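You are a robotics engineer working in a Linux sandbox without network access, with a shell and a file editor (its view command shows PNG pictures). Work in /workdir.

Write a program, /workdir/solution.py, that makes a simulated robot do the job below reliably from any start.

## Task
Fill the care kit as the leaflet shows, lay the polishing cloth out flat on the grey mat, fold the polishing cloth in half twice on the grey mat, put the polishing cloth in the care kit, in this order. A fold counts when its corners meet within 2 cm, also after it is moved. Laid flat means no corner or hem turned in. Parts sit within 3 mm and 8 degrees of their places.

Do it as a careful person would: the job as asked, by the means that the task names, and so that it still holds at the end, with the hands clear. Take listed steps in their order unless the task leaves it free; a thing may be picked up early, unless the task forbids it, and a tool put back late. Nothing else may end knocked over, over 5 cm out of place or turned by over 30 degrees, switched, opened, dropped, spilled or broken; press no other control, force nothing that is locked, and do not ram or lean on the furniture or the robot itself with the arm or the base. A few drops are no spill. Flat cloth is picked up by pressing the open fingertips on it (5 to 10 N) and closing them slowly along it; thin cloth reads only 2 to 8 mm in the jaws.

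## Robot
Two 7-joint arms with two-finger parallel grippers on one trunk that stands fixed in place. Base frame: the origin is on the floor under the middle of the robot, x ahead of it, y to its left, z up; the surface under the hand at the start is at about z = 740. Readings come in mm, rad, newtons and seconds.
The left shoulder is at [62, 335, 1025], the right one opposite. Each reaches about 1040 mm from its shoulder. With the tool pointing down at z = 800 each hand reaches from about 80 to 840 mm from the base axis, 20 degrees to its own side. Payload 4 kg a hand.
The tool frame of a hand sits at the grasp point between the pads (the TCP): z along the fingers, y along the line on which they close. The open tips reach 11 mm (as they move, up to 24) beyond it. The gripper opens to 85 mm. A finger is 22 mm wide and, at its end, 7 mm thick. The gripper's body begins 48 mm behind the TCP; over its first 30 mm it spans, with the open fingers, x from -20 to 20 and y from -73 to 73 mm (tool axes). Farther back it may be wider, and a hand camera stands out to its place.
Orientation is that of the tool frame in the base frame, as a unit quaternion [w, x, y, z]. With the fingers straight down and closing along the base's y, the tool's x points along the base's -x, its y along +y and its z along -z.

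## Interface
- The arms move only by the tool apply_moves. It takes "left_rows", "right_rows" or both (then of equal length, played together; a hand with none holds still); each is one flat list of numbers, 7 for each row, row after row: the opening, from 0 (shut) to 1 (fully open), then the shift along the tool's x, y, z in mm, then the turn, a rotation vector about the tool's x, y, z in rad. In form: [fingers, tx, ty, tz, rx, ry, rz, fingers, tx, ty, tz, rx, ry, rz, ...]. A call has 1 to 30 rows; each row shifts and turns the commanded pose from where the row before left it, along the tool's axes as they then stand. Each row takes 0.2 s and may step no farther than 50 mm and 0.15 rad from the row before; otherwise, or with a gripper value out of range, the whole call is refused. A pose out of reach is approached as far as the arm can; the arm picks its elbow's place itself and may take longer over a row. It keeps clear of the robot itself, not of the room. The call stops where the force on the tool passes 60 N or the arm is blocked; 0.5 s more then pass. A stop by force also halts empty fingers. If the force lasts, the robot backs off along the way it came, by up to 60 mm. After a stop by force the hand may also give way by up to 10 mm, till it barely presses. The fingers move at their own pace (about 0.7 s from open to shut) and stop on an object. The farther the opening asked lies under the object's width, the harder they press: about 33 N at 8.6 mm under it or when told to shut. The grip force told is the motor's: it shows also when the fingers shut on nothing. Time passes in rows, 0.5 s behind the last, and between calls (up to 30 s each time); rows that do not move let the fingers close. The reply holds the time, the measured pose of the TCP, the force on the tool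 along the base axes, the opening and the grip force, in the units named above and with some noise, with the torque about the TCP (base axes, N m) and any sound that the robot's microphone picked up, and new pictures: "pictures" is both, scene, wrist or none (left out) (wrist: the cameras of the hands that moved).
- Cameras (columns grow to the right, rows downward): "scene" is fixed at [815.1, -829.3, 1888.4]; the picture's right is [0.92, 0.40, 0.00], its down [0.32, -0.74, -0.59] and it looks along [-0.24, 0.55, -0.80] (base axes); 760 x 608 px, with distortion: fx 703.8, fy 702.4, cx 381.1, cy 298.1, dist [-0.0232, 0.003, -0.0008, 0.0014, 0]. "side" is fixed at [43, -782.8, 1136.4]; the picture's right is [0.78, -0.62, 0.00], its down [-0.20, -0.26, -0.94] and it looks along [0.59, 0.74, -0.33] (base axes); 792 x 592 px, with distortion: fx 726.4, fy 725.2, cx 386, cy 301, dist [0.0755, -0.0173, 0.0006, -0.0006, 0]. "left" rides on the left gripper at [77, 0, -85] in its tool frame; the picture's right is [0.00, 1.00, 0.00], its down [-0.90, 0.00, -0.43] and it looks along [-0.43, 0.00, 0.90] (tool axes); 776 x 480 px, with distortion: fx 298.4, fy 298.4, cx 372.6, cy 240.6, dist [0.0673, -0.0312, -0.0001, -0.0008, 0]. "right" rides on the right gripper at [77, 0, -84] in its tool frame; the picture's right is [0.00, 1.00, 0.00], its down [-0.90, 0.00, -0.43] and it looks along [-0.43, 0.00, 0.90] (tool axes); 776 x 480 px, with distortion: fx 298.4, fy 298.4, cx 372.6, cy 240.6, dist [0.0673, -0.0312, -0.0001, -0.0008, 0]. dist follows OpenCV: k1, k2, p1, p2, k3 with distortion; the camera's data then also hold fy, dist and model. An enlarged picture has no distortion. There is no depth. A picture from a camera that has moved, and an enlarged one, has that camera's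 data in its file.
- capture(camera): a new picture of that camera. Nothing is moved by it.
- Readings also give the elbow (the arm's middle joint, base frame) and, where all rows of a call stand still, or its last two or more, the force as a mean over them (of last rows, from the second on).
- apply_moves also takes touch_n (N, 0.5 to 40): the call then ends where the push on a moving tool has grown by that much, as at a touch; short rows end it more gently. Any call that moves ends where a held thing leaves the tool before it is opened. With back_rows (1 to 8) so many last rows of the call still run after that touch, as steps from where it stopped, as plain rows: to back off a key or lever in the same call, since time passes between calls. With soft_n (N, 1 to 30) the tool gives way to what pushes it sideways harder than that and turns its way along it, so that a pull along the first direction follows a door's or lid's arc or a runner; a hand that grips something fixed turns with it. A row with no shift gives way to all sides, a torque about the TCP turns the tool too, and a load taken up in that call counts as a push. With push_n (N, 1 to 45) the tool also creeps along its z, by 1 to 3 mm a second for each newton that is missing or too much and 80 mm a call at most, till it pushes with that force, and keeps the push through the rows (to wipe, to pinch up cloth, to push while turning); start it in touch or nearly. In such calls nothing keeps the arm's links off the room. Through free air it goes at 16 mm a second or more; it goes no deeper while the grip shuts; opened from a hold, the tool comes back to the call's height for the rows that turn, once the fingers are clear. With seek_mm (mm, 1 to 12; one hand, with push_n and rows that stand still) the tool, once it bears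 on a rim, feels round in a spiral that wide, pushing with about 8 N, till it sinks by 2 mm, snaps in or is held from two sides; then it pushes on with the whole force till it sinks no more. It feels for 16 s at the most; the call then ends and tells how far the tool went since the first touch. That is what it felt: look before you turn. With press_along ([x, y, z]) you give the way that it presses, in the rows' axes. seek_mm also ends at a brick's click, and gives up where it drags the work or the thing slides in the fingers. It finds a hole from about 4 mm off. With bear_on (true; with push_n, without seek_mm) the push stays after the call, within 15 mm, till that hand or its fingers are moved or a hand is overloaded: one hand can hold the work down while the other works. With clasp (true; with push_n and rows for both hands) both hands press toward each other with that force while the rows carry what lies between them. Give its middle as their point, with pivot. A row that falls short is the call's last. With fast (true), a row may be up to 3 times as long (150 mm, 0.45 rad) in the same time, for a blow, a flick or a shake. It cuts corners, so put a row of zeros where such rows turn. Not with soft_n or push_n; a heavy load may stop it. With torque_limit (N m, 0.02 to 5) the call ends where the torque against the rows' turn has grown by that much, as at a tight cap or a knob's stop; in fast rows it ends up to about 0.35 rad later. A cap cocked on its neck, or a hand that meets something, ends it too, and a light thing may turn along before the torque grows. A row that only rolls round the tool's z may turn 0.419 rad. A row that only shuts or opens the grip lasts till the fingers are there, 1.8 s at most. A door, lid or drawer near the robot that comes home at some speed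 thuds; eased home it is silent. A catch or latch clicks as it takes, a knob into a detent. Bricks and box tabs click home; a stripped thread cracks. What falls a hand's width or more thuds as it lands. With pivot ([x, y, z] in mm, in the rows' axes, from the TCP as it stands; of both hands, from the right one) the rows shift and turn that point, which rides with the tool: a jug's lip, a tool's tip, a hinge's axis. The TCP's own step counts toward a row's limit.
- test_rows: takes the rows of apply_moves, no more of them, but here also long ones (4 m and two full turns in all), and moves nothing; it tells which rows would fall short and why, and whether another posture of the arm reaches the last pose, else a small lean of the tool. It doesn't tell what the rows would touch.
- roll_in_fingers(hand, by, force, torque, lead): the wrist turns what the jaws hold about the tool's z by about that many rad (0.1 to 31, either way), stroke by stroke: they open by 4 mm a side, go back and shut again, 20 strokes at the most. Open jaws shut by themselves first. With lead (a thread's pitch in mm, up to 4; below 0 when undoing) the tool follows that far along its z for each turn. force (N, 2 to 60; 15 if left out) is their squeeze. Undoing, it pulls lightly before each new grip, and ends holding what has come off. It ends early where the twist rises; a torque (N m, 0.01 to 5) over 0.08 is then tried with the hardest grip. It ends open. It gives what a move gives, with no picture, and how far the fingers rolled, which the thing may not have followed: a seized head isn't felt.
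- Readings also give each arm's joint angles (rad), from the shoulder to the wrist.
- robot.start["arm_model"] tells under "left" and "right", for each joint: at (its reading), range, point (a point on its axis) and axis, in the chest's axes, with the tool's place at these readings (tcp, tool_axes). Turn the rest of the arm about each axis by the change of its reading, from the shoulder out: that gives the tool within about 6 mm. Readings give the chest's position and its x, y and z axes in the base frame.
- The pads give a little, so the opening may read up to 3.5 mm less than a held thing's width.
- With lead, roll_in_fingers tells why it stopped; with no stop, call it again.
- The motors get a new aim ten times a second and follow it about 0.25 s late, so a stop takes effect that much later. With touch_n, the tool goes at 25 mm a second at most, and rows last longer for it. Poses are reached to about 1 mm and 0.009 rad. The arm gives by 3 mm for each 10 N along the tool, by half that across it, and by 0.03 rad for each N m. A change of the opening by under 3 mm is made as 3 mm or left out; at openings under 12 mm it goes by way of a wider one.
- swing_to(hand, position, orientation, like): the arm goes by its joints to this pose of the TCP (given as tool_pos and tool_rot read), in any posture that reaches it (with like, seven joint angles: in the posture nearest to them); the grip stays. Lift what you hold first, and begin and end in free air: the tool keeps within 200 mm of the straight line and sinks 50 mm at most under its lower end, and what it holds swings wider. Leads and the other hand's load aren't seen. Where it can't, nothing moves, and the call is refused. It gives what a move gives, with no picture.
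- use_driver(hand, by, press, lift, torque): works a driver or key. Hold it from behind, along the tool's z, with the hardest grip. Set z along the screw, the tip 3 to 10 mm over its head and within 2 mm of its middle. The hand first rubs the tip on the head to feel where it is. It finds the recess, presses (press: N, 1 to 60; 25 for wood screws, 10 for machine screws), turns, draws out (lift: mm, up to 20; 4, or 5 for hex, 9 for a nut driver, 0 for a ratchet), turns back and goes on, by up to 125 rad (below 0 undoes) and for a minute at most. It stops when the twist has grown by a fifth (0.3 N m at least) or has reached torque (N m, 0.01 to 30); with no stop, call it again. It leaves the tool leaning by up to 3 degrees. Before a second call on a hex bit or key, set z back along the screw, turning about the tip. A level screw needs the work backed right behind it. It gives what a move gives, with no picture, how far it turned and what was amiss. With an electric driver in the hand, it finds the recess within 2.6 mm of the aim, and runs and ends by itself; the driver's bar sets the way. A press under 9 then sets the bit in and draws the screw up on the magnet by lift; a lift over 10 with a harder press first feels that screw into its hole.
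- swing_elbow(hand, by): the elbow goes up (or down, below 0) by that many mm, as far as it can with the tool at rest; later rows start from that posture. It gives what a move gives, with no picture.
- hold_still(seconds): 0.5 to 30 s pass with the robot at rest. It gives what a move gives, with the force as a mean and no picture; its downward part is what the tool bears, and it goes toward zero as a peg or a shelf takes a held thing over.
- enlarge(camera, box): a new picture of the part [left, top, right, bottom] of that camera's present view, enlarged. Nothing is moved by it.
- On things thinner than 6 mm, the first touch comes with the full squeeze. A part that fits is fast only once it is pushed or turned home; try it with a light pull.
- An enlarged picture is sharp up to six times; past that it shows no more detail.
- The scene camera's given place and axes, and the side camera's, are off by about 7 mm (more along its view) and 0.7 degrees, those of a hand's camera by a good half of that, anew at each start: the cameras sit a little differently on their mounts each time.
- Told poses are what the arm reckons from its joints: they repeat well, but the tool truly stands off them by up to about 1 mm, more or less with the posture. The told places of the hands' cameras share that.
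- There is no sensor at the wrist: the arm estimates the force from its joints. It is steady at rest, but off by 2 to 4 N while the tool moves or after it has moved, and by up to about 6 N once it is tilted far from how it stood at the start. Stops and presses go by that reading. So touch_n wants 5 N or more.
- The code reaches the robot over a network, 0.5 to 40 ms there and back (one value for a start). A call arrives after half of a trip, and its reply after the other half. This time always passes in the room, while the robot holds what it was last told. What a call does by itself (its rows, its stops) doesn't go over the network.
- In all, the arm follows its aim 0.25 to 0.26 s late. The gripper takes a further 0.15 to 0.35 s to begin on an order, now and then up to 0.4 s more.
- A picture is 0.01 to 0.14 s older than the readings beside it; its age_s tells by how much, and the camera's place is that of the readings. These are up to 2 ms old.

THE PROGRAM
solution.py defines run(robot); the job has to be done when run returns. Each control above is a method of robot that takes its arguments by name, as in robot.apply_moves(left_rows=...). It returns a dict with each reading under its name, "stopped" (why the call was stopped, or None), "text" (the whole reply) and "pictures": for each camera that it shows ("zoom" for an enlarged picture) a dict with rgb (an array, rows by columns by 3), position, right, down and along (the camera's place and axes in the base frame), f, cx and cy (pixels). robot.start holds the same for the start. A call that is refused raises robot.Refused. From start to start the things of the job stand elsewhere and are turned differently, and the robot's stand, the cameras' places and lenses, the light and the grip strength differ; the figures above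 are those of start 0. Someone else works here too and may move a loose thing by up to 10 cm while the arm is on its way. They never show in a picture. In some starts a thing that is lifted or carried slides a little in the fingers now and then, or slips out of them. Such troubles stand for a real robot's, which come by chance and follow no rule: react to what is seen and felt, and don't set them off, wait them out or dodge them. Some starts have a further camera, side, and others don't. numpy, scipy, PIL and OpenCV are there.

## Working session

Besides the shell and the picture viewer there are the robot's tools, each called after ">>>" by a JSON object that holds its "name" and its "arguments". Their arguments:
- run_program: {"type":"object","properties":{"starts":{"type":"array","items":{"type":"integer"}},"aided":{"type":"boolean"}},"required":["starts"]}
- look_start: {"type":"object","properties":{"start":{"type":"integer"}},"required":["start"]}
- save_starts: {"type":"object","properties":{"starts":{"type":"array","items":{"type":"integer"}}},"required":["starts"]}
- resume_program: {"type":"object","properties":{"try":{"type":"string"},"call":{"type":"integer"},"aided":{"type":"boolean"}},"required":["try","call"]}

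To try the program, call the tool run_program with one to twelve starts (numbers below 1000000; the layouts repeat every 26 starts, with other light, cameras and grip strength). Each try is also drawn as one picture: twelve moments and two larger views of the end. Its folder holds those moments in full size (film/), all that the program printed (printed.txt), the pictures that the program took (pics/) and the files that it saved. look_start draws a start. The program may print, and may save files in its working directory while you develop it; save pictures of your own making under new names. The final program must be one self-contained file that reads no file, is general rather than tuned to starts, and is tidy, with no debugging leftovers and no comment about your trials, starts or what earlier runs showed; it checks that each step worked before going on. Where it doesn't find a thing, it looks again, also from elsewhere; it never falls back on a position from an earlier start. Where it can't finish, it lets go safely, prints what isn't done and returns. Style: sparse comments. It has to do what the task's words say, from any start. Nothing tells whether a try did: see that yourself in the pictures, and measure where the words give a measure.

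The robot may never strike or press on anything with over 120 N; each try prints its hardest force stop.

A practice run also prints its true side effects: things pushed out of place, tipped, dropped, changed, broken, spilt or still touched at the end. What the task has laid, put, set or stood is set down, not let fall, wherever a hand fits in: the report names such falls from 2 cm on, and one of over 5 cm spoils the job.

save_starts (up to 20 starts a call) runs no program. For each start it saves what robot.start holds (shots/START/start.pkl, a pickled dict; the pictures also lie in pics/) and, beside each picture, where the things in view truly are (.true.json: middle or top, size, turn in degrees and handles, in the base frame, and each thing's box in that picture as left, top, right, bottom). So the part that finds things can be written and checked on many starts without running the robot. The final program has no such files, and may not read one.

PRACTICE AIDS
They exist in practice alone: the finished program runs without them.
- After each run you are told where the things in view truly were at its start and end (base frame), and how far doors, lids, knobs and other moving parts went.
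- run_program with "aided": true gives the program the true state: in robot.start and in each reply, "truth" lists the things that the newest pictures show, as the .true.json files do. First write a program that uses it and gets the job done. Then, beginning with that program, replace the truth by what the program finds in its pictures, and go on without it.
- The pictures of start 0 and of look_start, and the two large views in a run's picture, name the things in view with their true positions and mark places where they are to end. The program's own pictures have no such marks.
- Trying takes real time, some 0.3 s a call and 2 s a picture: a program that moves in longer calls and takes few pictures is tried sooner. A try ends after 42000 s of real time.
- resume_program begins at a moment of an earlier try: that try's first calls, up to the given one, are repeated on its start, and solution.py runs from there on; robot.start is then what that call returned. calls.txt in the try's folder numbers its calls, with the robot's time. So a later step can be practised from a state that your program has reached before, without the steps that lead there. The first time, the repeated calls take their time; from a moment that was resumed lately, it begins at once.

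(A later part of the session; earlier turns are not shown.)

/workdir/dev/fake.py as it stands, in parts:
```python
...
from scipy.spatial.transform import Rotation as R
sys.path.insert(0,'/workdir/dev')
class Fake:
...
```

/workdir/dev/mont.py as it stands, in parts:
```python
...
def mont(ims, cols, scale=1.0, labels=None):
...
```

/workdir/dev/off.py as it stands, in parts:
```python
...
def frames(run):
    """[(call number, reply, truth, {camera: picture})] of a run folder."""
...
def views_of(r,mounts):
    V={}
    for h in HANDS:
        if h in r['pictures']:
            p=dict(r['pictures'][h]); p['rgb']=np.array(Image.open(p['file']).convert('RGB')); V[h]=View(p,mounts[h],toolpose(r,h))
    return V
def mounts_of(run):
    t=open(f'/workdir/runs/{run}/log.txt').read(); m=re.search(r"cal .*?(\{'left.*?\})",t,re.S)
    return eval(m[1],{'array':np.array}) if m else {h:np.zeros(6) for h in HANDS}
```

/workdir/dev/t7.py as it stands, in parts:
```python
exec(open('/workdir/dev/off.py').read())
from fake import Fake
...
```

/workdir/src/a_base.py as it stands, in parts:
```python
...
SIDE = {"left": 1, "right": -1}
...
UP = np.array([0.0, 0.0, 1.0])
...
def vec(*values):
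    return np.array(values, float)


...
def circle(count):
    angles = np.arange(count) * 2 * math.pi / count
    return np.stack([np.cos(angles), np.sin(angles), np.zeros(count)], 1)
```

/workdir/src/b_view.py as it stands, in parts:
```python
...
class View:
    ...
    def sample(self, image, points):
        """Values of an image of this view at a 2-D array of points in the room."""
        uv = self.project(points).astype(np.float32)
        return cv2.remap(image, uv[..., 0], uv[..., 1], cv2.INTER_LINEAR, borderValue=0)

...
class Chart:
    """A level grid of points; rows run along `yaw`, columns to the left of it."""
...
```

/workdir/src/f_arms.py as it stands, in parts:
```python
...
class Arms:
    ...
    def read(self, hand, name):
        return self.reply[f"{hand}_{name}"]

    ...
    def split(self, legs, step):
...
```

```bash
cd /workdir; cat src/e_cloth_sight.py src/f_arms.py
```

```text
# ---------------------------------------------------------------- seeing the cloth

CLOTH, CLOTH_SIZE = TABLE + 1, 300.0

Tip = namedtuple("Tip", "place index angle inward")


def yellowness(rgb):
    return (rgb[..., :2].min(2) - rgb[..., 2]) / (rgb.max(2) + 10)


def cloth_mask(views, chart):
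    """Where every view that has a clear look shows yellow."""
    least = np.full(chart.points.shape[:2], np.inf)
    for view in views:
        tone = view.sample(yellowness(cv2.GaussianBlur(view.rgb, (0, 0), 0.7)), chart.points)
        least = np.minimum(least, np.where(view.sample(view.clear, chart.points) > 0.99, tone, np.inf))
    least[np.isinf(least)] = 0
    disc = cv2.getStructuringElement(cv2.MORPH_ELLIPSE, (11, 11))
    core = cv2.dilate(cv2.erode(np.uint8(least > 0.36), np.ones((3, 3))), disc, iterations=2)
    return cv2.morphologyEx(core & (least > 0.2), cv2.MORPH_CLOSE, disc)


class Outline:
    """The cloth's rim as seen from above: a point every millimetre, counter-clockwise."""

    def __init__(self, views, centre):
        chart = Chart(centre, (340, 460), 1.0)
        rims = cv2.findContours(cloth_mask(views, chart), cv2.RETR_EXTERNAL, cv2.CHAIN_APPROX_NONE)[0]
        rim = max(rims, key=cv2.contourArea, default=None)
        self.area = 0.0 if rim is None else cv2.contourArea(rim) / CLOTH_SIZE ** 2
        if self.area < 0.04:
            raise Trouble("the cloth is not to be seen")
        rim = ndimage.gaussian_filter1d(rim[:, 0].astype(float), 1.2, axis=0, mode="wrap")
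        points = chart.place(rim[:, 1], rim[:, 0]) - UP
        if np.cross(points, np.roll(points, -1, 0))[:, 2].sum() < 0:
            points = points[::-1]
        run = np.cumsum(np.linalg.norm(points - np.roll(points, 1, 0), axis=1))
        self.points = np.stack([np.interp(np.arange(int(run[-1])), run, p, period=run[-1]) for p in points.T], 1)
        self.centre = self.points.mean(0)

        # Sides and corners of the box-like shape, from the far left corner round by the left side.
        self.azimuth = wrap(cv2.minAreaRect(self.points[:, :2].astype(np.float32))[2], 90)
        ends = [int(np.argmax(self.points @ heading(self.azimuth + 45 + 90 * k))) for k in range(4)]
        self.corners = self.points[ends]
        self.sides = [self.between(a, b) for a, b in zip(ends, np.roll(ends, -1))]
        self.lengths = np.linalg.norm(self.corners - np.roll(self.corners, -1, 0), axis=1)

    def between(self, first, last):
        return np.roll(self.points, -first, 0)[:(last - first) % len(self.points) + 1]

    def middle(self, side):
        points = self.sides[side]
        return points[len(points) // 2]

    def tips(self, scale=18):
        ahead, behind = (np.roll(self.points, s, 0) - self.points for s in (-scale, scale))
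        angle = np.degrees(np.arctan2(np.cross(ahead, behind)[:, 2], (ahead * behind).sum(1))) % 360
        sharpest = ndimage.minimum_filter1d(angle, 2 * scale, mode="wrap")
        return [Tip(self.points[i], i, angle[i], unit(unit(ahead[i]) + unit(behind[i])))
                for i in np.flatnonzero((angle == sharpest) & (angle < 128))]

    def is_open(self):
        """All four corners are out; ripples may remain."""
        tips = [tip.place for tip in self.tips() if tip.angle < 112]
        return (self.area > 0.86 and self.lengths.min() > 255
                and all(any(norm(tip - corner) < 5 for tip in tips) for corner in self.corners))

    def is_flat(self):
        return self.is_open() and self.area > 0.92 and self.lengths.min() > 277


# ---------------------------------------------------------------- motion

SHOULDER = {"left": vec(62, 335, 1025), "right": vec(62, -335, 1025)}
WRIST, WRIST_RANGE = 309.5, (285, 706)

Pose = namedtuple("Pose", "place axes width", defaults=(None, None, None))


class Blocked(Trouble):
    """A move was stopped by force or fell short."""


class Slipped(Trouble):
    """What was held is no longer in the fingers."""


def touching(point, axes, width=0.0):
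    """The pose that puts the lowest edge of the fingertips at the point."""
    rise = 11 * abs(axes[2, 0]) + (width / 2 + 5) * abs(axes[2, 1])
    shift = level(axes[:, 0]) * 6 * np.clip(axes[2, 0] * 4, -1, 1)
    return Pose(point - axes[:, 2] * tip_length(width) + UP * rise + shift, axes, width)


def stretch(hand, pose):
    return norm(pose.place - WRIST * pose.axes[:, 2] - SHOULDER[hand])


def in_reach(hand, pose):
    return WRIST_RANGE[0] < stretch(hand, pose) < WRIST_RANGE[1]


def least_lean(hand, point, azimuth, least):
    return next((lean for lean in range(least, 60, 2) if stretch(hand, touching(point, aim(azimuth, lean))) < WRIST_RANGE[1]), 60)


class Arms:
    """Moves the hands through legs: dicts of hand -> Pose, with optional "step" (mm a row) and "rows"."""

    def __init__(self, robot):
        self.robot, self.reply = robot, robot.start
        self.mounts = {hand: np.zeros(6) for hand in HANDS}
        self.goal = {hand: self.pose(hand) for hand in HANDS}

    def read(self, hand, name):
        return self.reply[f"{hand}_{name}"]

    def pose(self, hand):
        w, x, y, z = self.read(hand, "tool_rot")
        return Pose(vec(*self.read(hand, "tool_pos")), Rotation.from_quat([x, y, z, w]).as_matrix(),
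                    min(self.read(hand, "grip_width"), 85.0))

    def moved(self, hand, shift, width=None):
        return Pose(self.goal[hand].place + shift, None, width)

    def split(self, legs, step):
        now = {hand: self.goal[hand] for hand in HANDS if any(hand in leg for leg in legs)}
        path = []
        for leg in legs:
            end = {hand: Pose(*(a if b is None else b for a, b in zip(now[hand], leg.get(hand, Pose())))) for hand in now}
            spin = {hand: Rotation.from_matrix(now[hand].axes.T @ end[hand].axes).as_rotvec() for hand in now}
            count = math.ceil(max([leg.get("rows", 1)] + [norm(v) / 0.14 for v in spin.values()]
                                  + [norm(end[hand].place - now[hand].place) / leg.get("step", step) for hand in now]))
            for s in np.arange(1, count + 1) / count:
                path.append({hand: Pose(a.place + (end[hand].place - a.place) * s,
                                        a.axes @ Rotation.from_rotvec(spin[hand] * s).as_matrix(),
                                        a.width + (end[hand].width - a.width) * s) for hand, a in now.items()})
            now = end
        return path

    def rows(self, path):
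        rows = {}
        for hand in path[0]:
            last, flat = self.goal[hand], []
            for pose in (entry[hand] for entry in path):
                flat += [np.clip(pose.width / 85, 0, 1), *(last.axes.T @ (pose.place - last.place)),
                         *Rotation.from_matrix(last.axes.T @ pose.axes).as_rotvec()]
                last = pose
            rows[hand + "_rows"] = [float(v) for v in flat]
        return rows

    def resync(self, hands, exact):
        """Takes the measured pose for the commanded one; unless exact, only where they clearly differ."""
        for hand in hands:
            goal, now = self.goal[hand], self.pose(hand)
            turned = Rotation.from_matrix(goal.axes.T @ now.axes).magnitude() > 0.015
            self.goal[hand] = Pose(now.place, now.axes if exact or turned else goal.axes, goal.width)

    def go(self, *legs, step=45.0, holding=(), **options):
        """Plays the legs; True if they ran to the end, False if a touch ended them."""
        path, setbacks = self.split(legs, step), 0
        while path:
            batch = path[:30]
            self.reply = self.robot.apply_moves(**self.rows(batch), **options)
            self.goal.update(batch[-1])
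            stopped = self.reply["stopped"] or ""
            short = re.search(r"out of reach.*?row (\d+)", self.reply["text"])
            if stopped or short or "push_n" in options:
                self.resync(batch[0], "now the measured" in self.reply["text"])
            row = re.search(r"row (\d+)", stopped) or short
            if stopped and row:
                for hand, pose in batch[min(int(row[1]), len(batch)) - 1].items():
                    self.goal[hand] = self.goal[hand]._replace(width=pose.width)
            for hand in holding:
                if not self.holds(hand):
                    raise Slipped(f"the {hand} hand lost its hold")
            if stopped and "left the tool" not in stopped:
                if "touch_n" in options or "push_n" in options:
                    return False
                raise Blocked(stopped)
            if not row:
                path = path[30:]
                continue
            setbacks += 1
            if setbacks > 6:
                raise Blocked("a pose is out of reach")
            path = path[int(row[1]) - bool(stopped):]
            if path:
                path = self.split([path[0]], step) + path[1:]
        return True

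    def holds(self, hand):
        return self.read(hand, "grip_width") > 0.5

    def tension(self):
        return (self.read("right", "contact_force")[1] - self.read("left", "contact_force")[1]) / 2

    def look(self, *legs, free=True, **options):
        """Moves, lets the arms settle and gives the views of the hands that moved."""
        hands = [hand for hand in HANDS if any(hand in leg for leg in legs)]
        path = self.split(legs + ({hands[0]: Pose()},), options.pop("step", 45.0))
        if len(path) > 30:
            self.go(*path[:-1], **options)
            path = path[-1:]
        self.go(*path, pictures="wrist", **options)
        self.resync([hand for hand in hands if free and norm(self.pose(hand).place - self.goal[hand].place) > 2], False)
        pictures = self.reply["pictures"]
        return {hand: View(pictures.get(hand) or self.robot.capture(camera=hand)["pictures"][hand],
                           self.mounts[hand], self.pose(hand)) for hand in hands}

    def facing(self, hand, azimuth):
        """Legs that roll the upright hand to the azimuth by the way that unwinds the wrist."""
        now = bearing(self.goal[hand].axes[:, 0])
        wound = -SIDE[hand] * math.degrees(self.read(hand, "joint angles")[6])
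        change = min((wrap(azimuth - now) + k for k in (0, 360, -360)), key=lambda c: abs(wound + c))
        return [{hand: Pose(None, aim(now + change * s))} for s in (0.5, 1)]
```

```bash
cd /workdir; cat src/h_cloth.py; cat dev/spy.py dev/w0.py dev/w1.py
```

```text
# ---------------------------------------------------------------- handling the cloth

def abreast(points, azimuth, tilt=0.0, width=0.0):
    """Both hands leaning toward each other, closing along the azimuth, tilted that way too."""
    return {hand: touching(point, turn(heading(azimuth - 90), tilt) @ aim(azimuth - 90 * SIDE[hand], 24 + 2 * SIDE[hand]), width)
            for hand, point in points.items()}


def either_side(centre, azimuth, half):
    return {hand: centre + heading(azimuth + 90) * SIDE[hand] * half for hand in HANDS}


class Folder:
    """A fold is made by pinching both ends of its line, lifting, and drawing the hanging halves down flat."""

    CORNER_PINCH = 38

    def __init__(self, arms, mat, kit):
        self.arms, self.mat, self.kit = arms, mat, kit
        self.chance = np.random.default_rng(0)

    def look(self, *legs):
        above = {hand: Pose(self.mat.at(-120, SIDE[hand] * 110, TABLE + 260), aim(0, 25), 85) for hand in HANDS}
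        return Outline(self.arms.look(*legs, above).values(), self.mat.at(z=CLOTH + 1))

    def aside(self, hand):
        return {hand: Pose(self.mat.at(-110, SIDE[hand] * 430, TABLE + 260), aim(0, 20), 85)}

    def lifted(self, height, hands=HANDS):
        return {hand: self.arms.moved(hand, UP * height) for hand in hands}

    def pinch(self, grip, width, *approach, press=3.2):
        """Presses the open tips on the cloth and shuts them slowly; grip(height, opening) gives the poses."""
        arms, hands = self.arms, list(grip(0, 0))
        closing = np.linspace(width, 13, int((width - 13) / 6) + 1)[1:]
        arms.go(*approach, grip(14, width))
        arms.go(*(grip(z, width) for z in (5, 0, -press, -press)), *(grip(-press, w) for w in closing), grip(-2, 0), grip(-2, 0))
        return all(arms.holds(hand) for hand in hands)

    def unpinch(self, grip, width):
        """Opens the tips on the cloth, which smooths the pleat out again."""
        openings = [0, 0, *np.linspace(0, width, int(width / 10) + 1)[1:], width, width]
        self.arms.go(*(grip(-1.4, w) for w in openings), *(grip(z, width) for z in (4, 13, 31)))

    # Laying flat

    def corner_grip(self, hand, tip, sense):
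        """Pinch point, closing direction and tool axes at a tip, or None where the hand can't work."""
        edge = bearing(tip.inward) + 25 * sense
        point = tip.place + heading(edge) * 31.5 + heading(edge - 90 * sense) * 12
        x, y = self.mat.local(point)
        azimuth = wrap(edge + 90 * SIDE[hand])
        lean = least_lean(hand, point + UP * 40, azimuth, 20 if x > 110 else 10)
        axes = aim(azimuth, lean)
        if abs(azimuth) > 80 or lean > 50 or not (-215 < x < 175 and -175 < y < 330 and in_reach(hand, touching(point, axes))):
            return None
        return point, heading(edge), axes

    def best_edge(self, cloth):
        """The two tips most likely to be neighbouring corners that the hands can take side by side."""
        best, tips = (4.0, None), cloth.tips()
        for first in tips:
            for last in tips:
                rim = len(cloth.between(first.index, last.index))
                way = last.place - first.place
                if not (rim < 345 and norm(way) > 190 and abs(way[1]) > 0.55 * norm(way)):
                    continue
                sense = int(np.sign(way[1]))
                ends = dict(zip(HANDS, (last, first)[::sense]))
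                grips = {hand: self.corner_grip(hand, ends[hand], sense * SIDE[hand]) for hand in HANDS}
                passed = sum(tip.angle < 110 for tip in tips if 0 < (tip.index - first.index) % len(cloth.points) < rim - 1)
                doubt = (abs(rim - 290) / 25 + max(0, rim - norm(way) - 45) / 15 + abs(way[0]) / 150 + passed
                         + sum(max(0, abs(tip.angle - 90) - 8) for tip in ends.values()) / 20)
                if all(grips.values()) and doubt < best[0]:
                    best = doubt, grips
        return best[1]

    def spread(self, grips):
        """Lifts the cloth by one edge, pulls that taut and draws the cloth down over the mat."""
        arms, mat, width = self.arms, self.mat, self.CORNER_PINCH
        span = norm(grips["left"][0] - grips["right"][0])
        drift = np.clip((span - 200) / 2 / width, 0, 0.5)

        def grip(z, w):
            return {hand: touching(point + edge * drift * (width - w) + UP * z, axes, w) for hand, (point, edge, axes) in grips.items()}

        def apart(x, z, half, lean=20, w=0):
            return {hand: touching(mat.at(x, SIDE[hand] * half, TABLE + z), aim(mat.yaw, lean), w) for hand in HANDS}

        if not self.pinch(grip, width, grip(100, width)):
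            raise Slipped("a corner was missed")
        half = min(span / 2, 94)
        arms.go(self.lifted(40), apart(-70, 220, half - 4), apart(-170, 305, half), {**apart(-170, 305, half), "rows": 3}, holding=HANDS)
        slack = arms.tension()
        while half < 118 and arms.tension() - slack < 3:
            half += 3
            arms.go(apart(-170, 305, half), {**apart(-170, 305, half), "rows": 2}, holding=HANDS)
        lean = max(least_lean(hand, mat.at(120, SIDE[hand] * (half + 25), TABLE + 30), mat.yaw, 20) for hand in HANDS)
        arms.go(apart(-165, 275, half), apart(-60, 170, half), apart(40, 70, half), apart(95, 16, half, lean),
                {**apart(120, 6, half, lean), "step": 10}, step=35, holding=HANDS)
        self.unpinch(lambda z, w: apart(120, z, half + w / 2, lean, w), width + 12)

    def tug(self, left, right, outward):
        """Pulls two neighbouring corners apart and outward with the shut fingertips."""
        across, lack = unit(left - right), max(0, CLOTH_SIZE + 1 - norm(left - right))
        out = np.cross(across, UP) * np.sign(outward)
        points = {hand: corner - out * 9 - across * SIDE[hand] * 11 for hand, corner in zip(HANDS, (left, right))}
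        axes = {hand: aim(0, least_lean(hand, points[hand] + out * 15 + UP * 30, 0, 12)) for hand in HANDS}

        def at(share, z):
            return {hand: touching(points[hand] + (across * SIDE[hand] * lack / 2 + out * abs(outward)) * share + UP * z, axes[hand], 0)
                    for hand in HANDS}

        self.arms.go(at(0, 25), {**at(0, -1.8), "step": 9}, at(0, -1.8), {**at(1, -1.8), "rows": 5}, at(1, -1.8), {**at(1, 25), "step": 10})

    def trail(self, hand):
        """Lets the cloth hang from one hand and draws it down along the mat's diagonal."""
        arms, other = self.arms, HANDS[hand == "left"]
        end, way = self.mat.at(105, SIDE[hand] * 115, CLOTH), heading(SIDE[hand] * 45)
        azimuth = -SIDE[hand] * 30

        def at(back, z, w=0):
            point = end - way * (back - w / 2) + UP * z
            return {hand: touching(point, aim(azimuth, least_lean(hand, level(point, CLOTH + max(z, 40)), azimuth, 15 + int(z / 16))), w)}

        high = max(arms.goal[hand].place[2], TABLE + 200)
        arms.go({other: Pose(level(arms.goal[other].place, high))}, self.aside(other))
        arms.go({hand: Pose(level(arms.goal[hand].place, high))}, at(340, 330), at(380, 410), {**at(380, 410), "rows": 3},
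                at(250, 270), at(60, 65), at(20, 16), {**at(0, 5), "step": 10}, step=35, holding=[hand])
        self.unpinch(lambda z, w: at(0, z, w), self.CORNER_PINCH + 8)

    def shake_out(self, cloth):
        """Hangs the cloth from one tip, which undoes its folds."""
        options = [(hand, grip) for tip in cloth.tips() for hand in HANDS for sense in (1, -1)
                   for grip in [self.corner_grip(hand, tip, sense)] if grip]
        x, y = self.kit.local(cloth.centre)
        if y < 115:
            hand, point = "right", self.kit.at(np.clip(x, -220, -85), np.clip(y, -55, 55), KIT_FLOOR + 2)
            axes = aim(self.kit.yaw, 10)
        elif options:
            hand, (point, _, axes) = options[self.chance.integers(len(options))]
        else:
            hand, point = "left", cloth.centre
            axes = aim(0, least_lean(hand, point + UP * 40, 0, 20))

        def grip(z, w):
            return {hand: touching(point + UP * z, axes, w)}

        width = self.CORNER_PINCH - self.chance.integers(12)
        self.arms.go(self.aside(HANDS[hand == "left"]))
        if not self.pinch(grip, width, grip(120, width)):
            raise Slipped("the cloth was missed")
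        self.trail(hand)

    def put_down(self):
        """After a mishap: lays down whatever still hangs in a hand."""
        arms = self.arms
        held = [hand for hand in HANDS if arms.goal[hand].width < 1 and arms.holds(hand)]
        arms.go({hand: Pose(width=20) for hand in HANDS if hand not in held[:1]}, {hand: Pose() for hand in HANDS})
        if held:
            self.trail(held[0])
        arms.go(self.lifted(60))

    def flatten(self, rounds=14):
        """Gives the outline of the cloth once it lies flat on the mat."""
        cloth, before = self.look(), 0.0
        for _ in range(rounds):
            try:
                grips = self.best_edge(cloth)
                if grips and (cloth.area > before + 0.04 or cloth.is_open()):
                    before = cloth.area
                    self.spread(grips)
                else:
                    before = 0.0
                    self.shake_out(cloth)
            except Slipped:
                before = 0.0
                self.put_down()
            cloth = self.look()
            if not (cloth.is_open() and abs(self.mat.local(cloth.corners)).max() < MAT_HALF):
                continue
            self.tug(cloth.corners[0], cloth.corners[3], 12)
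            cloth = self.look()
            if cloth.is_open() and cloth.lengths[1] < 292:
                self.tug(cloth.corners[1], cloth.corners[2], -3)
                cloth = self.look()
            if cloth.is_flat():
                return cloth
        raise Trouble("the cloth would not lie flat")

    # Folding

    def lay(self, grip, length, lead):
        """Draws the hanging fold down; grip(distance from the end, height, share of the way) gives the poses."""
        self.arms.go(grip(length + lead, length + 6, 0), grip(length - 4, length - 24, 0.2), grip(length / 2 + 2, 0.43 * length, 0.55),
                     grip(15, 10, 1), {**grip(0, 4, 1), "step": 10}, step=25, holding=HANDS)

        def opened(back, z):
            return {hand: pose._replace(width=14) for hand, pose in grip(back, z, 1).items()}

        self.arms.go({**opened(0, 8), "rows": 3}, {**opened(-34, 24), "step": 12}, opened(-20, 120))

    def lay_square(self, end, azimuth, half, length, lead, most_tilt, clearance):
        way = heading(azimuth)

        def tilts(centre):
            return [tilt for tilt in range(0, 56, 2) if all(
                in_reach(*item) for item in abreast(either_side(centre, azimuth, half), azimuth, tilt).items())] or [30]

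        first = min(tilts(end + way * (length + lead) + UP * (length + clearance)))
        last = min(most_tilt, max(tilts(end - way * 34 + UP * 20)))

        def grip(back, z, share):
            return abreast(either_side(end + way * back + UP * z, azimuth, half), azimuth, first + (last - first) * share)

        self.arms.go(grip(length + lead, length + clearance, 0), step=30, holding=HANDS)
        self.lay(grip, length, lead)

    def fold_once(self, cloth, width=36):
        """Gives the outline of the strip."""
        arms, mat = self.arms, self.mat
        near, far = cloth.middle(1), cloth.middle(3)
        way = unit(far - near)
        points = {"left": far - way * 13, "right": near + way * 13}
        leans = {"left": least_lean("left", points["left"] + UP * 100, bearing(way), 10), "right": 5}

        def grip(z, w):
            return {hand: touching(points[hand] + UP * z, aim(bearing(way), leans[hand]), w) for hand in HANDS}

        beside = {hand: pose._replace(place=pose.place + vec(0, SIDE[hand] * 100, 0)) for hand, pose in grip(140, width).items()}
        if not self.pinch(grip, width, beside, grip(60, width)):
            raise Slipped("an edge was missed")
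        half, drag = norm(points["left"] - points["right"]) / 2, -70
        end = vec(mat.x - 50, np.clip(70, mat.y - 5, mat.y + 120), CLOTH)
        tilts = {"left": (25, 42), "right": (0, 32)}

        def hang(back, z, share):
            return {hand: touching(point, turn(heading(drag - 90), np.interp(share, (0, 1), tilts[hand])) @ aim(drag + 90, leans[hand]))
                    for hand, point in either_side(end + heading(drag) * back + UP * z, drag, half).items()}

        arms.go(self.lifted(110), hang(182, 150, 0), step=35, holding=HANDS)
        self.lay(hang, 132, 50)
        return self.look({hand: arms.moved(hand, vec(0, SIDE[hand] * 80, 40)) for hand in HANDS})

    def overhang(self, views, point, azimuth):
        """How far the strip reaches ahead of and behind a point on its open side."""
        chart = Chart(point + heading(azimuth + 90) * 8, (190, 26), 1.0, azimuth)
        rows = np.flatnonzero(cloth_mask(views, chart).sum(1) > 3)
        return (rows[-1] - 190, 190 - rows[0]) if len(rows) else (0, 0)

    def fold_twice(self, strip, widths=(50, 56, 46, 52)):
        """Gives the outline of the square."""
        arms, mat = self.arms, self.mat
        for width in widths:
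            folded, free = strip.middle(0), strip.middle(2)
            azimuth = bearing(folded - free) - 90
            points = {"left": folded - unit(folded - free) * 12 + UP, "right": free + unit(folded - free) * 16 + UP}

            def grip(z, w):
                return abreast({hand: point + UP * z for hand, point in points.items()}, azimuth, 0, w)

            held = self.pinch(grip, width, grip(70, width))
            reach = self.overhang([arms.look({"right": Pose()}, free=False)["right"]], points["right"], azimuth)
            if held and (width == widths[-1] or self.sound_pinch(reach, width)):
                break
            self.unpinch(grip, width + 8)
            strip = self.look(self.lifted(60))
        else:
            raise Slipped("the strip was missed")
        length = (CLOTH_SIZE - width) / 2
        arms.go(self.lifted(length), step=30, holding=HANDS)
        end = vec(np.clip(575, mat.x - 60, mat.x - 20), np.clip(0, mat.y - 90, mat.y + 90), CLOTH)
        self.lay_square(end, 0, norm(points["left"] - points["right"]) / 2, length, 48, 44, 22)
        return self.look()

    def sound_pinch(self, reach, width):
        """Both layers have come along evenly, and no lump keeps the jaws from closing on the inner one."""
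        return (max(reach) < (CLOTH_SIZE - width) / 2 + 16 and abs(reach[0] - reach[1]) < 14
                and self.arms.read("right", "grip_width") < 5.6)

    def stow(self, square, pin=46, half=61):
        """One finger pins the square while the other ploughs its folded edge up against it."""
        arms, kit, width = self.arms, self.kit, pin + 14
        edge = square.sides[1][20:-20]
        azimuth = bearing(edge[-1] - edge[0]) + 90
        way, across = heading(azimuth), heading(azimuth + 90)
        close = square.points[(square.points - edge.mean(0)) @ way < pin] @ across
        apex = edge.mean(0) + across * ((close.min() + close.max()) / 2 - edge.mean(0) @ across)

        def grip(z, w):
            tilt = min(14, math.degrees(math.asin(3 / max(w, 3))))
            return abreast(either_side(apex + way * (pin - w / 2) + UP * z, azimuth, half), azimuth, tilt, w)

        if not self.pinch(grip, width, abreast(either_side(apex + UP * 110, azimuth, half + 25), azimuth, 0, width), grip(35, width)):
            raise Slipped("the folded cloth was missed")
        length = CLOTH_SIZE / 2 - pin
        arms.go({hand: arms.moved(hand, vec(40, 0, length + 42)) for hand in HANDS}, step=30, holding=HANDS)
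        self.lay_square(kit.at(-190, 0, KIT_FLOOR + 1), kit.yaw, half, length, 25, 28, 45)
        arms.go(self.lifted(60), {**self.aside("left"), "right": Pose(kit.at(-215, 0, TABLE + 200), aim(kit.yaw, 25), 85)})
        return Outline([arms.look({"right": Pose()})["right"]], kit.at(-150, 0, KIT_FLOOR + 4))


# ---- development only
import os, pickle, time
TRUTH = {}
np.set_printoptions(precision=1, suppress=True, linewidth=200)
def log(*a):
    with open("log.txt", "a") as f: print(*a, file=f)
def startno(): return int(re.search(r"start(\d+)", os.getcwd())[1])
def say(arms, tag, *hands):
    r = arms.reply
    log(f"[{arms.robot.n}] t={r['t']} {tag}", *[f"| {h[0]} p={r[h+'_tool_pos']} F={r[h+'_contact_force']} w={r[h+'_grip_width']} gf={r[h+'_finger_force']}" for h in hands])
def snap(arms, centre, half=170):
    c = arms.robot.start['pictures'].get('side')
    if c is None: return
    d = centre - c["position"]; z = d @ c["along"]; u, v = c["cx"] + c["f"] * d @ c["right"] / z, c["cy"] + c["f"] * d @ c["down"] / z
    k = half * c["f"] / z; H, W = c["rgb"].shape[:2]
    try: arms.robot.enlarge(camera='side', box=[int(max(0, u - k)), int(max(0, v - k * .78)), int(min(W, u + k)), int(min(H, v + k * .78))])
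    except Exception as e: log('snap', e)
class Spy:
    def __init__(self, robot): self.robot, self.start, self.n, self.Refused = robot, robot.start, 0, robot.Refused; self.note(robot.start, 'start')
    def note(self, r, name):
        for t in r.get("truth") or []: TRUTH[t["name"] + ("_top" if "top" in t else "")] = t
        extra = [l[:260] for l in r["text"].split("\n") if not l.startswith(("left_", "right_", "chest", "t:")) and "joints allow" not in l and l.strip() and name not in ('start', 'enlarge', 'capture')]
        if extra: log(f"    <{self.n}>", *extra)
        if r.get("pictures") and name != 'enlarge':
            slim = {k: v for k, v in r.items() if k != 'pictures'}
            slim['pictures'] = {c: {k: v for k, v in p.items() if k != 'rgb'} for c, p in r['pictures'].items()}
            pickle.dump((slim, dict(TRUTH)), open(f"r{self.n:03d}.pkl", "wb"))
    def __getattr__(self, name):
        def call(**kw):
            r = getattr(self.robot, name)(**kw); self.n += 1; self.note(r, name); return r
        return call
def ints(a): return np.round(a).astype(int).tolist()
def tc():
    c = TRUTH['polishing cloth']; return np.array(c['own_corners'], float), c
def cloth_truth():
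    C, c = tc(); P = C[:, :2]
    return f"T {ints(P)} open={c['lies_open']} top={c['top_z']:.0f} max={max(norm(a - b) for a in P for b in P):.0f}"
def traced(cls, name, after=None):
    old = getattr(cls, name)
    def new(self, *a, **k):
        if after is None: log(f"[{self.arms.robot.n}] t={self.arms.reply['t']} {name}")
        r = old(self, *a, **k)
        if after: after(self, r, *a, **k)
        return r
    setattr(cls, name, new)
def widths(arms): return ' '.join(f"{h[0]}={arms.read(h, 'grip_width')}/{arms.read(h, 'finger_force'):.0f}" for h in HANDS)
def seen(self, o, *a, **k): log(f"  [{self.arms.robot.n}] see A={o.area:.3f} L={ints(o.lengths)} tips={[int(t.angle) for t in o.tips()]}", cloth_truth())
for name in ('spread', 'tug', 'shake_out', 'put_down', 'fold_once', 'fold_twice', 'stow', 'flatten'): traced(Folder, name)
traced(Folder, 'look', seen); traced(Folder, 'stow', seen)
traced(Folder, 'pinch', lambda self, r, grip, width, *a, **k: log('   pinch', width, widths(self.arms)))
def over(self, r, views, point, az):
    d = (tc()[0] - point) @ heading(az); log('   overhang', ints(r), 'true far up/low', ints(d[[2, 3]]), 'near up/low', ints(-d[[1, 0]]))
traced(Folder, 'overhang', over)
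def survey(arms):
    arms.go({h: Pose(level(arms.goal[h].place, TABLE + 320)) for h in HANDS}, *({**a, **b} for a, b in zip(*(arms.facing(h, 0) for h in HANDS))))
    views = arms.look({h: Pose(vec(480, SIDE[h] * 230, TABLE + 340), aim(0, 32), 85) for h in HANDS})
    mat = find_mat(list(views.values())); kit = find_kit(views["right"], vec(700, -300, 0), (250, 250)); views = list(views.items())
    for az, y in ((-60, 40), (60, -20)):
        views += arms.look({"right": Pose(kit.at(-110, y, TABLE + 150), aim(az, 25)), "left": Pose(mat.at(-110, 200 + az, TABLE + 230), aim(-az, 25))}).items()
    mat, kit, e = calibrate(views, arms.mounts, mat, kit); log('cal', ints(mat), TRUTH['grey mat_top']['top'], arms.mounts)
    return mat, kit
_pinch = Folder.pinch
def pinch(self, grip, width, *a, **k):
    _pinch(self, grip, width, *a, **k); arms = self.arms
    for i in range(2):
        bad = [h for h in grip(0, 0) if arms.read(h, 'grip_width') > 5.5]
        if not bad: break
        m = (startno() + i) % 3
        def g(z, w, roll=0): return {h: p._replace(axes=p.axes @ turn(UP, roll)) for h, p in grip(z, w).items() if h in bad}
        if m == 0: arms.go(g(-2, 15), g(-2, 15), g(-2, 0), g(-2, 0))
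        if m == 1: arms.go(g(3, 0), g(3, 14), g(3, 14), g(3, 0), g(3, 0))
        if m == 2: arms.go(g(3, 0), g(3, 0, 14), g(3, 0, -14), g(3, 0), g(3, 0))
        log('   unjam', m, widths(arms))
    return all(arms.holds(h) for h in grip(0, 0))
Folder.pinch = pinch
def run(robot):
    robot = Spy(robot); arms = Arms(robot); mat, kit = survey(arms); f = Folder(arms, mat, kit); mode = startno() % 2
    f.chance = np.random.default_rng(startno())
    try:
        strip = f.fold_once(f.flatten(4))
        if mode: strip = f.fold_once(f.flatten(5))
        f.stow(f.fold_twice(strip))
        if not mode: f.flatten(6)
    except Trouble as e:
        log('TROUBLE', repr(e)); say(arms, 'trouble', *HANDS); arms.go({h: Pose() for h in HANDS}, pictures='both')
```

```bash
cd /workdir; cat dev/off.py dev/mont.py dev/lg.sh dev/z1.py; ls runs/020_start104 runs/020_start104/* | head -80; cat runs/020_start104/log.txt
```

```text
import pickle,glob,sys,time
exec(''.join(open(f).read() for f in sorted(glob.glob('/workdir/src/[a-e]_*.py'))))
def toolpose(r,h):
    q=r[h+'_tool_rot']; return vec(*r[h+'_tool_pos']),Rotation.from_quat([*q[1:],q[0]]).as_matrix(),r[h+'_grip_width']
def load(s,run='017'):
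    R,T=pickle.load(open(f'/workdir/runs/{run}_start{s}/views.pkl','rb'))
    mounts={h:np.zeros(6) for h in HANDS}
    return [{h:View(r['pictures'][h],mounts[h],toolpose(r,h)) for h in HANDS} for r in R],mounts,T
STARTS=[0,1,2,3,4,5,6,7,11,14,19,22]
def save(name,img): cv2.imwrite('/workdir/view/'+name,np.clip(img,0,255).astype(np.uint8)[...,::-1])
np.set_printoptions(precision=2,suppress=True,linewidth=170)

import os,re,json
from PIL import Image
def frames(run):
    """[(call number, reply, truth, {camera: picture})] of a run folder."""
    d=f'/workdir/runs/{run}'; out=[]
    shots={}
    for f in glob.glob(d+'/pics/*.json'):
        if 'zoom' in f or 'true' in f: continue
        j=json.load(open(f)); shots[(f.split('_')[-1][:-5],tuple(np.round(j['position'],0)),f)]=f[:-5]+'.png'
    used=set()
    for f in sorted(glob.glob(d+'/r[0-9]*.pkl')):
        r,T=pickle.load(open(f,'rb'))
        for c,p in r['pictures'].items():
            k=min((k for k in shots if k[0]==c and k not in used),key=lambda k:(round(norm(vec(*k[1])-p['position'])/3),k[2])); used.add(k)
            p['file']=shots[k]
        out.append((int(f[-7:-4]),r,T))
    return out
def views_of(r,mounts):
    V={}
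    for h in HANDS:
        if h in r['pictures']:
            p=dict(r['pictures'][h]); p['rgb']=np.array(Image.open(p['file']).convert('RGB')); V[h]=View(p,mounts[h],toolpose(r,h))
    return V
def mounts_of(run):
    t=open(f'/workdir/runs/{run}/log.txt').read(); m=re.search(r"cal .*?(\{'left.*?\})",t,re.S)
    return eval(m[1],{'array':np.array}) if m else {h:np.zeros(6) for h in HANDS}
import sys, cv2, numpy as np
def mont(ims, cols, scale=1.0, labels=None):
    out=[]
    h=max(i.shape[0] for i in ims); w=max(i.shape[1] for i in ims)
    for k,i in enumerate(ims):
        c=np.zeros((h,w,3),np.uint8); c[:i.shape[0],:i.shape[1]]=i if i.ndim==3 else i[...,None]
        c=cv2.resize(c,None,fx=scale,fy=scale,interpolation=cv2.INTER_AREA if scale<1 else cv2.INTER_CUBIC)
        if labels: cv2.putText(c,str(labels[k]),(5,20),0,0.6,(0,0,255),2)
        out.append(c)
    while len(out)%cols: out.append(np.zeros_like(out[0]))
    return np.vstack([np.hstack(out[i:i+cols]) for i in range(0,len(out),cols)])
if __name__=='__main__':
    o=sys.argv[1]; cols=int(sys.argv[2]); sc=float(sys.argv[3]); fs=sys.argv[4:]
    cv2.imwrite(o,mont([cv2.imread(f) for f in fs],cols,sc,[f.replace('pics/','').replace('.png','')[-22:] for f in fs]))
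#!/bin/bash
for d in "$@"; do echo "== $d"; sed 's/\.0\([],]\)/\1/g; s/, /,/g; s/np.float64//g; s/; the commanded pose.*//; s/.name.: //; s/.size.: \[[^]]*\],//; s/,.box.: \[[^]]*\]//; s/.centre.: //; s/,.foot_top_z.:/ z/' runs/$d/log.txt | cut -c1-200; done
# ---- parts (aided experiment)
Part = namedtuple("Part", "name radius height grip socket")
PARTS = (Part("cleaner bottle", 14, 72, 30, 0), Part("polish tin", 22, 29, 21, 1), Part("black loupe", 16, 34, 21, 2), Part("link tube", 9, 58, 30, 3))
def grasp(part, foot, axes, width):
    return Pose(foot + UP * part.grip - axes[:, 2] * (tip_length(2 * part.radius) - 1), axes, width)
def where(part):
    t = TRUTH[part.name]; return level(t["centre"], t["foot_top_z"][0])
def take_azimuth(hand, part, foot, others):
    best = None
    radial = bearing(foot - SHOULDER[hand])
    for lean in ((25,) if hand == "right" else (20, 30, 40)):
        for az in radial + np.arange(-90, 91, 10):
            axes = aim(az, lean); pose = grasp(part, foot, axes, 0)
            if not (in_reach(hand, pose) and in_reach(hand, pose._replace(place=pose.place + UP * 90))): continue
            room = 99
            for q, o in others:
                d = level(o - foot); along, across = d @ heading(az), abs(d @ heading(az + 90))
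                wide = part.radius + (40 if q.height > part.grip + 25 else 20)
                back = 20 + max(0, q.height - part.grip) * math.tan(math.radians(lean))
                room = min(room, math.hypot(max(0, across - wide), max(0, along - 16, -along - back)) - q.radius)
            score = min(room, 25) - 0.05 * abs(az - radial) - 0.3 * lean
            if best is None or score > best[0]: best = score, axes, room
    return best
def pick(arms, hand, part, axes):
    ahead = unit(level(axes[:, 0])); wide = 2 * part.radius + 16
    foot = where(part); pose = grasp(part, foot, axes, wide)
    high = Pose(level(pose.place - ahead * 75, TABLE + 135), axes, 85)
    arms.look({hand: Pose(level(arms.goal[hand].place, max(arms.goal[hand].place[2], TABLE + 135)))}, {hand: high}); say(arms, 'lookA', hand)
    for i in range(3):
        foot = where(part); pose = grasp(part, foot, axes, wide)
        arms.look({hand: Pose(level(pose.place - ahead * 15, TABLE + 115), axes, 85)})
        if norm(where(part) - foot) < 4: break
        log('MOVED', part.name, foot, where(part))
    arms.go({hand: pose._replace(place=level(pose.place, TABLE + part.height + 32))}, {hand: pose, "step": 15}, {hand: Pose()}); say(arms, 'down', hand)
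    arms.go({hand: Pose(width=2 * part.radius + 3)}, {hand: Pose(width=2 * part.radius - 7), "rows": 2}, {hand: Pose(), "rows": 2}); say(arms, 'shut', hand)
    log('  ', part.name, foot, TRUTH[part.name]['centre'])
def carry(arms, hand, part, foot, axes, height):
    end = grasp(part, level(foot, TABLE + height), axes, None)
    return arms.look({hand: Pose(level(arms.goal[hand].place, end.place[2])), "step": 20}, {hand: end}, step=30, holding=[hand])
def let_go(arms, hand, part):
    arms.go({hand: Pose(width=2 * part.radius + 9), "rows": 2}, {hand: Pose(), "rows": 2}, {hand: arms.moved(hand, UP * 30), "step": 15}, {hand: Pose(level(arms.goal[hand].place, TABLE + 135))})
def fill(arms, mat, kit):
    todo = list(PARTS); rest = {"left": Pose(mat.at(-150, 400, TABLE + 230), aim(0, 25), 85), "right": Pose(mat.at(-120, -200, TABLE + 220), aim(20, 25), 85)}
    for part in PARTS:
        others = [(q, where(q)) for q in todo if q is not part]
        plan = take_azimuth("right", part, where(part), others)
        if plan is None or plan[2] < 8:
            plan = take_azimuth("left", part, where(part), others); log('left plan', plan[0], plan[2])
            pick(arms, "left", part, plan[1])
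            spot = level(mat.at(-130, 170), TABLE)
            C = np.array(TRUTH['polishing cloth']['own_corners'])
            carry(arms, "left", part, spot, aim(0, -math.degrees(math.asin(-plan[1][2, 0]))), 70 if others else 15)
            arms.go({"left": Pose(grasp(part, spot + UP * 8, arms.goal["left"].axes, None).place), "step": 25}, holding=["left"])
            arms.go({"left": arms.moved("left", -UP * 10), "step": 5}, touch_n=6); say(arms, 'set', "left")
            let_go(arms, "left", part); arms.look({"left": rest["left"]}); log('  relay', spot, TRUTH[part.name])
            plan = take_azimuth("right", part, where(part), others)
        else: arms.go({"left": rest["left"]})
        pick(arms, "right", part, plan[1])
        axes = aim(50 + kit.yaw, 25); x, y, _ = SOCKETS[part.socket]; goal = kit.at(x, y, INSERT_TOP)
        high = 70 if others else 45
        carry(arms, "right", part, kit.at(-70, y), axes, high); log('  held', TRUTH[part.name], arms.goal["right"].place)
        arms.go({"right": grasp(part, kit.at(-70, y, INSERT_TOP + 12), axes, None)}, {"right": grasp(part, goal + UP * 12, axes, None)}, step=20, holding=["right"])
        arms.look({"right": grasp(part, goal + UP * 2.5, axes, None), "step": 6}, holding=["right"]); say(arms, 'over', "right")
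        log('  over', goal, TRUTH[part.name]['centre'], TRUTH[part.name]['tilt'])
        arms.go({"right": Pose(), "rows": 8}, push_n=9, seek_mm=4, press_along=[float(v) for v in axes.T @ -UP]); say(arms, 'seek', "right")
        log('  depth', arms.pose("right").place - grasp(part, level(goal, KIT_FLOOR), axes, None).place)
        let_go(arms, "right", part); arms.look({"right": rest["right"]._replace(place=kit.at(-90, 0, TABLE + 150))}); log('  IN', goal, TRUTH[part.name])
        todo.remove(part)
runs/020_start104/calls.txt
runs/020_start104/film.png
runs/020_start104/log.txt
runs/020_start104/printed.txt
runs/020_start104/r000.pkl
runs/020_start104/r002.pkl
runs/020_start104/r003.pkl
runs/020_start104/r004.pkl
runs/020_start104/r005.pkl
runs/020_start104/r014.pkl
runs/020_start104/r025.pkl
runs/020_start104/r033.pkl
runs/020_start104/r045.pkl
runs/020_start104/r046.pkl
runs/020_start104/solution.py

runs/020_start104:
calls.txt
film
film.png
log.txt
pics
printed.txt
r000.pkl
r002.pkl
r003.pkl
r004.pkl
r005.pkl
r014.pkl
r025.pkl
r033.pkl
r045.pkl
r046.pkl
solution.py

runs/020_start104/film:
00_0s.png
01_12s.png
02_35s.png
03_41s.png
04_51s.png
05_61s.png
06_74s.png
07_88s.png
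08_100s.png
09_106s.png
10_119s.png
11_123s.png

runs/020_start104/pics:
000_left.json
000_left.png
000_right.json
000_right.png
000_scene.json
000_scene.png
000_side.json
000_side.png
003_left.json
003_left.png
003_right.json
003_right.png
004_left.json
004_left.png
004_right.json
004_right.png
006_left.json
006_left.png
006_right.json
006_right.png
007_left.json
007_left.png
007_right.json
007_right.png
020_left.json
020_left.png
020_right.json
020_right.png
035_left.json
035_left.png
cal [615, -60, 0] [615.0, -60.0, 740.0] {'left': array([-1.7,  1.5,  3.3, -2.1,  1.9,  0.6]), 'right': array([ -0.7,   1.1, -11.4,   0.3,  -1. ,   0.9])}
[4] t=15.7 flatten
  [5] see A=0.424 L=[344, 58, 299, 146] tips=[121, 83, 88, 96, 85] T [[506, -50], [457, -130], [724, -157], [728, 84]] open=0.44 top=772 max=345
[5] t=19.0 spread
   pinch 38 l=4.4/7 r=2.0/33
  [14] see A=0.862 L=[285, 289, 286, 239] tips=[87, 110, 105, 112, 96] T [[475, 75], [475, -219], [764, -193], [744, 64]] open=0.9 top=764 max=394
[14] t=50.8 spread
   pinch 38 l=1.6/34 r=2.0/34
  [25] see A=0.785 L=[231, 283, 239, 290] tips=[105, 92, 90, 115] T [[713, 87], [712, -210], [520, -194], [540, 93]] open=0.8 top=750 max=348
[25] t=74.0 shake_out
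   pinch 28 l=4.4/3 r=85.2/0
    <30> stopped in row 4 (left hand): the held thing left the tool; the commanded pose is now the measured one
[30] t=91.5 put_down
  [33] see A=0.792 L=[229, 284, 240, 290] tips=[104, 95, 108, 119] T [[715, 88], [712, -205], [521, -194], [542, 95]] open=0.81 top=751 max=345
[33] t=97.2 spread
   pinch 38 l=2.0/34 r=2.0/34
  [45] see A=0.789 L=[224, 288, 229, 282] tips=[105, 127, 98, 112] T [[702, 79], [704, -194], [513, -185], [542, 105]] open=0.81 top=757 max=340
TROUBLE Trouble('the cloth would not lie flat')
[45] t=121.7 trouble | l p=[496.4, 50.4, 1000.6] F=[-0.9, 1.1, 1.9] w=85.2 gf=0.0 | r p=[496.5, -169.4, 1000.5] F=[2.2, 0.6, -0.3] w=85.2 gf=0.1
```

View /workdir/start0/pics/000_scene.png

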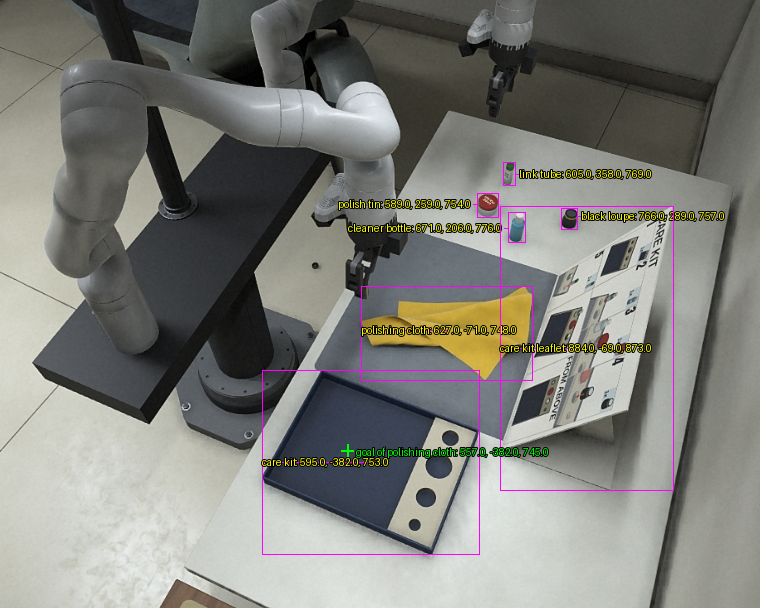

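```bash
cd /workdir; cat > dev/top.py <<'EOF'
# top views of the cloth at each look of a run:  python dev/top.py out.png cols run [run...]   (run:call,call to pick)
import sys; sys.path.insert(0,'/workdir/dev')
exec(open('/workdir/dev/off.py').read())
from mont import mont
def topview(V,centre,half=215,cell=1.0):
    ch=Chart(centre,(half,half),cell); acc=0; w=0
    for h,v in V.items():
        c=v.sample(v.clear,ch.points); side=(ch.points[...,1]-centre[1])*SIDE[h]
        c=(c>0.99)*(1e-3+(side>0)); acc=acc+v.sample(v.rgb,ch.points)*c[...,None]; w=w+c
    im=(acc/np.maximum(w,1e-6)[...,None])[::-1,::-1]
    return np.ascontiguousarray(np.clip(im,0,255).astype(np.uint8)[...,::-1]),ch
if __name__=='__main__':
    ims=[];labs=[]
    for a in sys.argv[3:]:
        run,_,pick=a.partition(':'); M=mounts_of(run); F=frames(run)
        for n,r,T in F:
            if pick and str(n) not in pick.split(','): continue
            if not pick and (n<5 or len(r['pictures'])!=2): continue
            c=vec(*T['grey mat_top']['top']); V=views_of(r,M)
            im,ch=topview(V,c+UP*1)
            for k,p in enumerate(T['polishing cloth']['own_corners']):
                u,v=int(215-(p[1]-c[1])),int(215-(p[0]-c[0])); cv2.circle(im,(u,v),3,(255,0,0),1); cv2.putText(im,str(k),(u+4,v),0,0.4,(255,0,0),1)
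            ims.append(im); labs.append(f"{run[-3:]} {n}")
    cv2.imwrite('/workdir/view/'+sys.argv[1],mont(ims,int(sys.argv[2]),1.0,labs))
EOF
python dev/top.py a.png 4 020_start104:5,14,25,45 020_start112 2>&1 | tail -3; for s in 112 123; do bash dev/lg.sh 020_start$s | head -12; done
```

```text
== 020_start112
cal [664,40,0] [665,40,740] {'left': array([-3.2, 3.3,-4.6, 1.6, 0.4, 0.6]),'right': array([ 0.3,-0. ,-6.3, 1.2, 0.4,-2.1])}
[4] t=15.4 flatten
  [5] see A=0.420 L=[342,55,300,144] tips=[120,84,85,95,87] T [[513,56],[465,-18],[734,-42],[734,198]] open=0.44 top=767 max=345
[5] t=18.6 spread
   pinch 38 l=4.0/9 r=2.2/4
  [16] see A=0.858 L=[268,290,289,247] tips=[83,100,107,110,96] T [[527,186],[522,-108],[812,-85],[798,164]] open=0.89 top=766 max=393
[16] t=48.2 spread
   pinch 38 l=2.2/11 r=2.5/5
  [26] see A=0.788 L=[233,282,245,278] tips=[112,97,96,113] T [[769,187],[760,-109],[556,-87],[588,198]] open=0.82 top=754 max=352
[26] t=69.3 shake_out
   pinch 37 l=85.3/0 r=3.2/4
== 020_start123
cal [665,90,0] [665,90,740] {'left': array([ 2.8,-2. ,-5.7, 0.9,-0.3,-0.3]),'right': array([ 0.3, 0.6,-8.2,-1. , 1.1, 2.2])}
[4] t=15.7 flatten
  [5] see A=0.417 L=[340,55,299,142] tips=[76,116,83,88,97] T [[565,168],[521,91],[788,74],[782,315]] open=0.44 top=770 max=344
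[5] t=19.1 spread
   pinch 38 l=6.8/17 r=2.4/7
   unjam 0 l=2.8/10 r=2.4/7
  [15] see A=0.858 L=[276,290,289,250] tips=[88,107,84,98] T [[522,228],[522,-67],[812,-40],[797,213]] open=0.89 top=762 max=395
[15] t=53.4 spread
   pinch 38 l=2.4/8 r=2.0/12
  [25] see A=0.782 L=[238,287,239,276] tips=[110,113,105,89] T [[753,231],[765,-61],[572,-59],[565,232]] open=0.8 top=757 max=355
[25] t=75.3 shake_out
```

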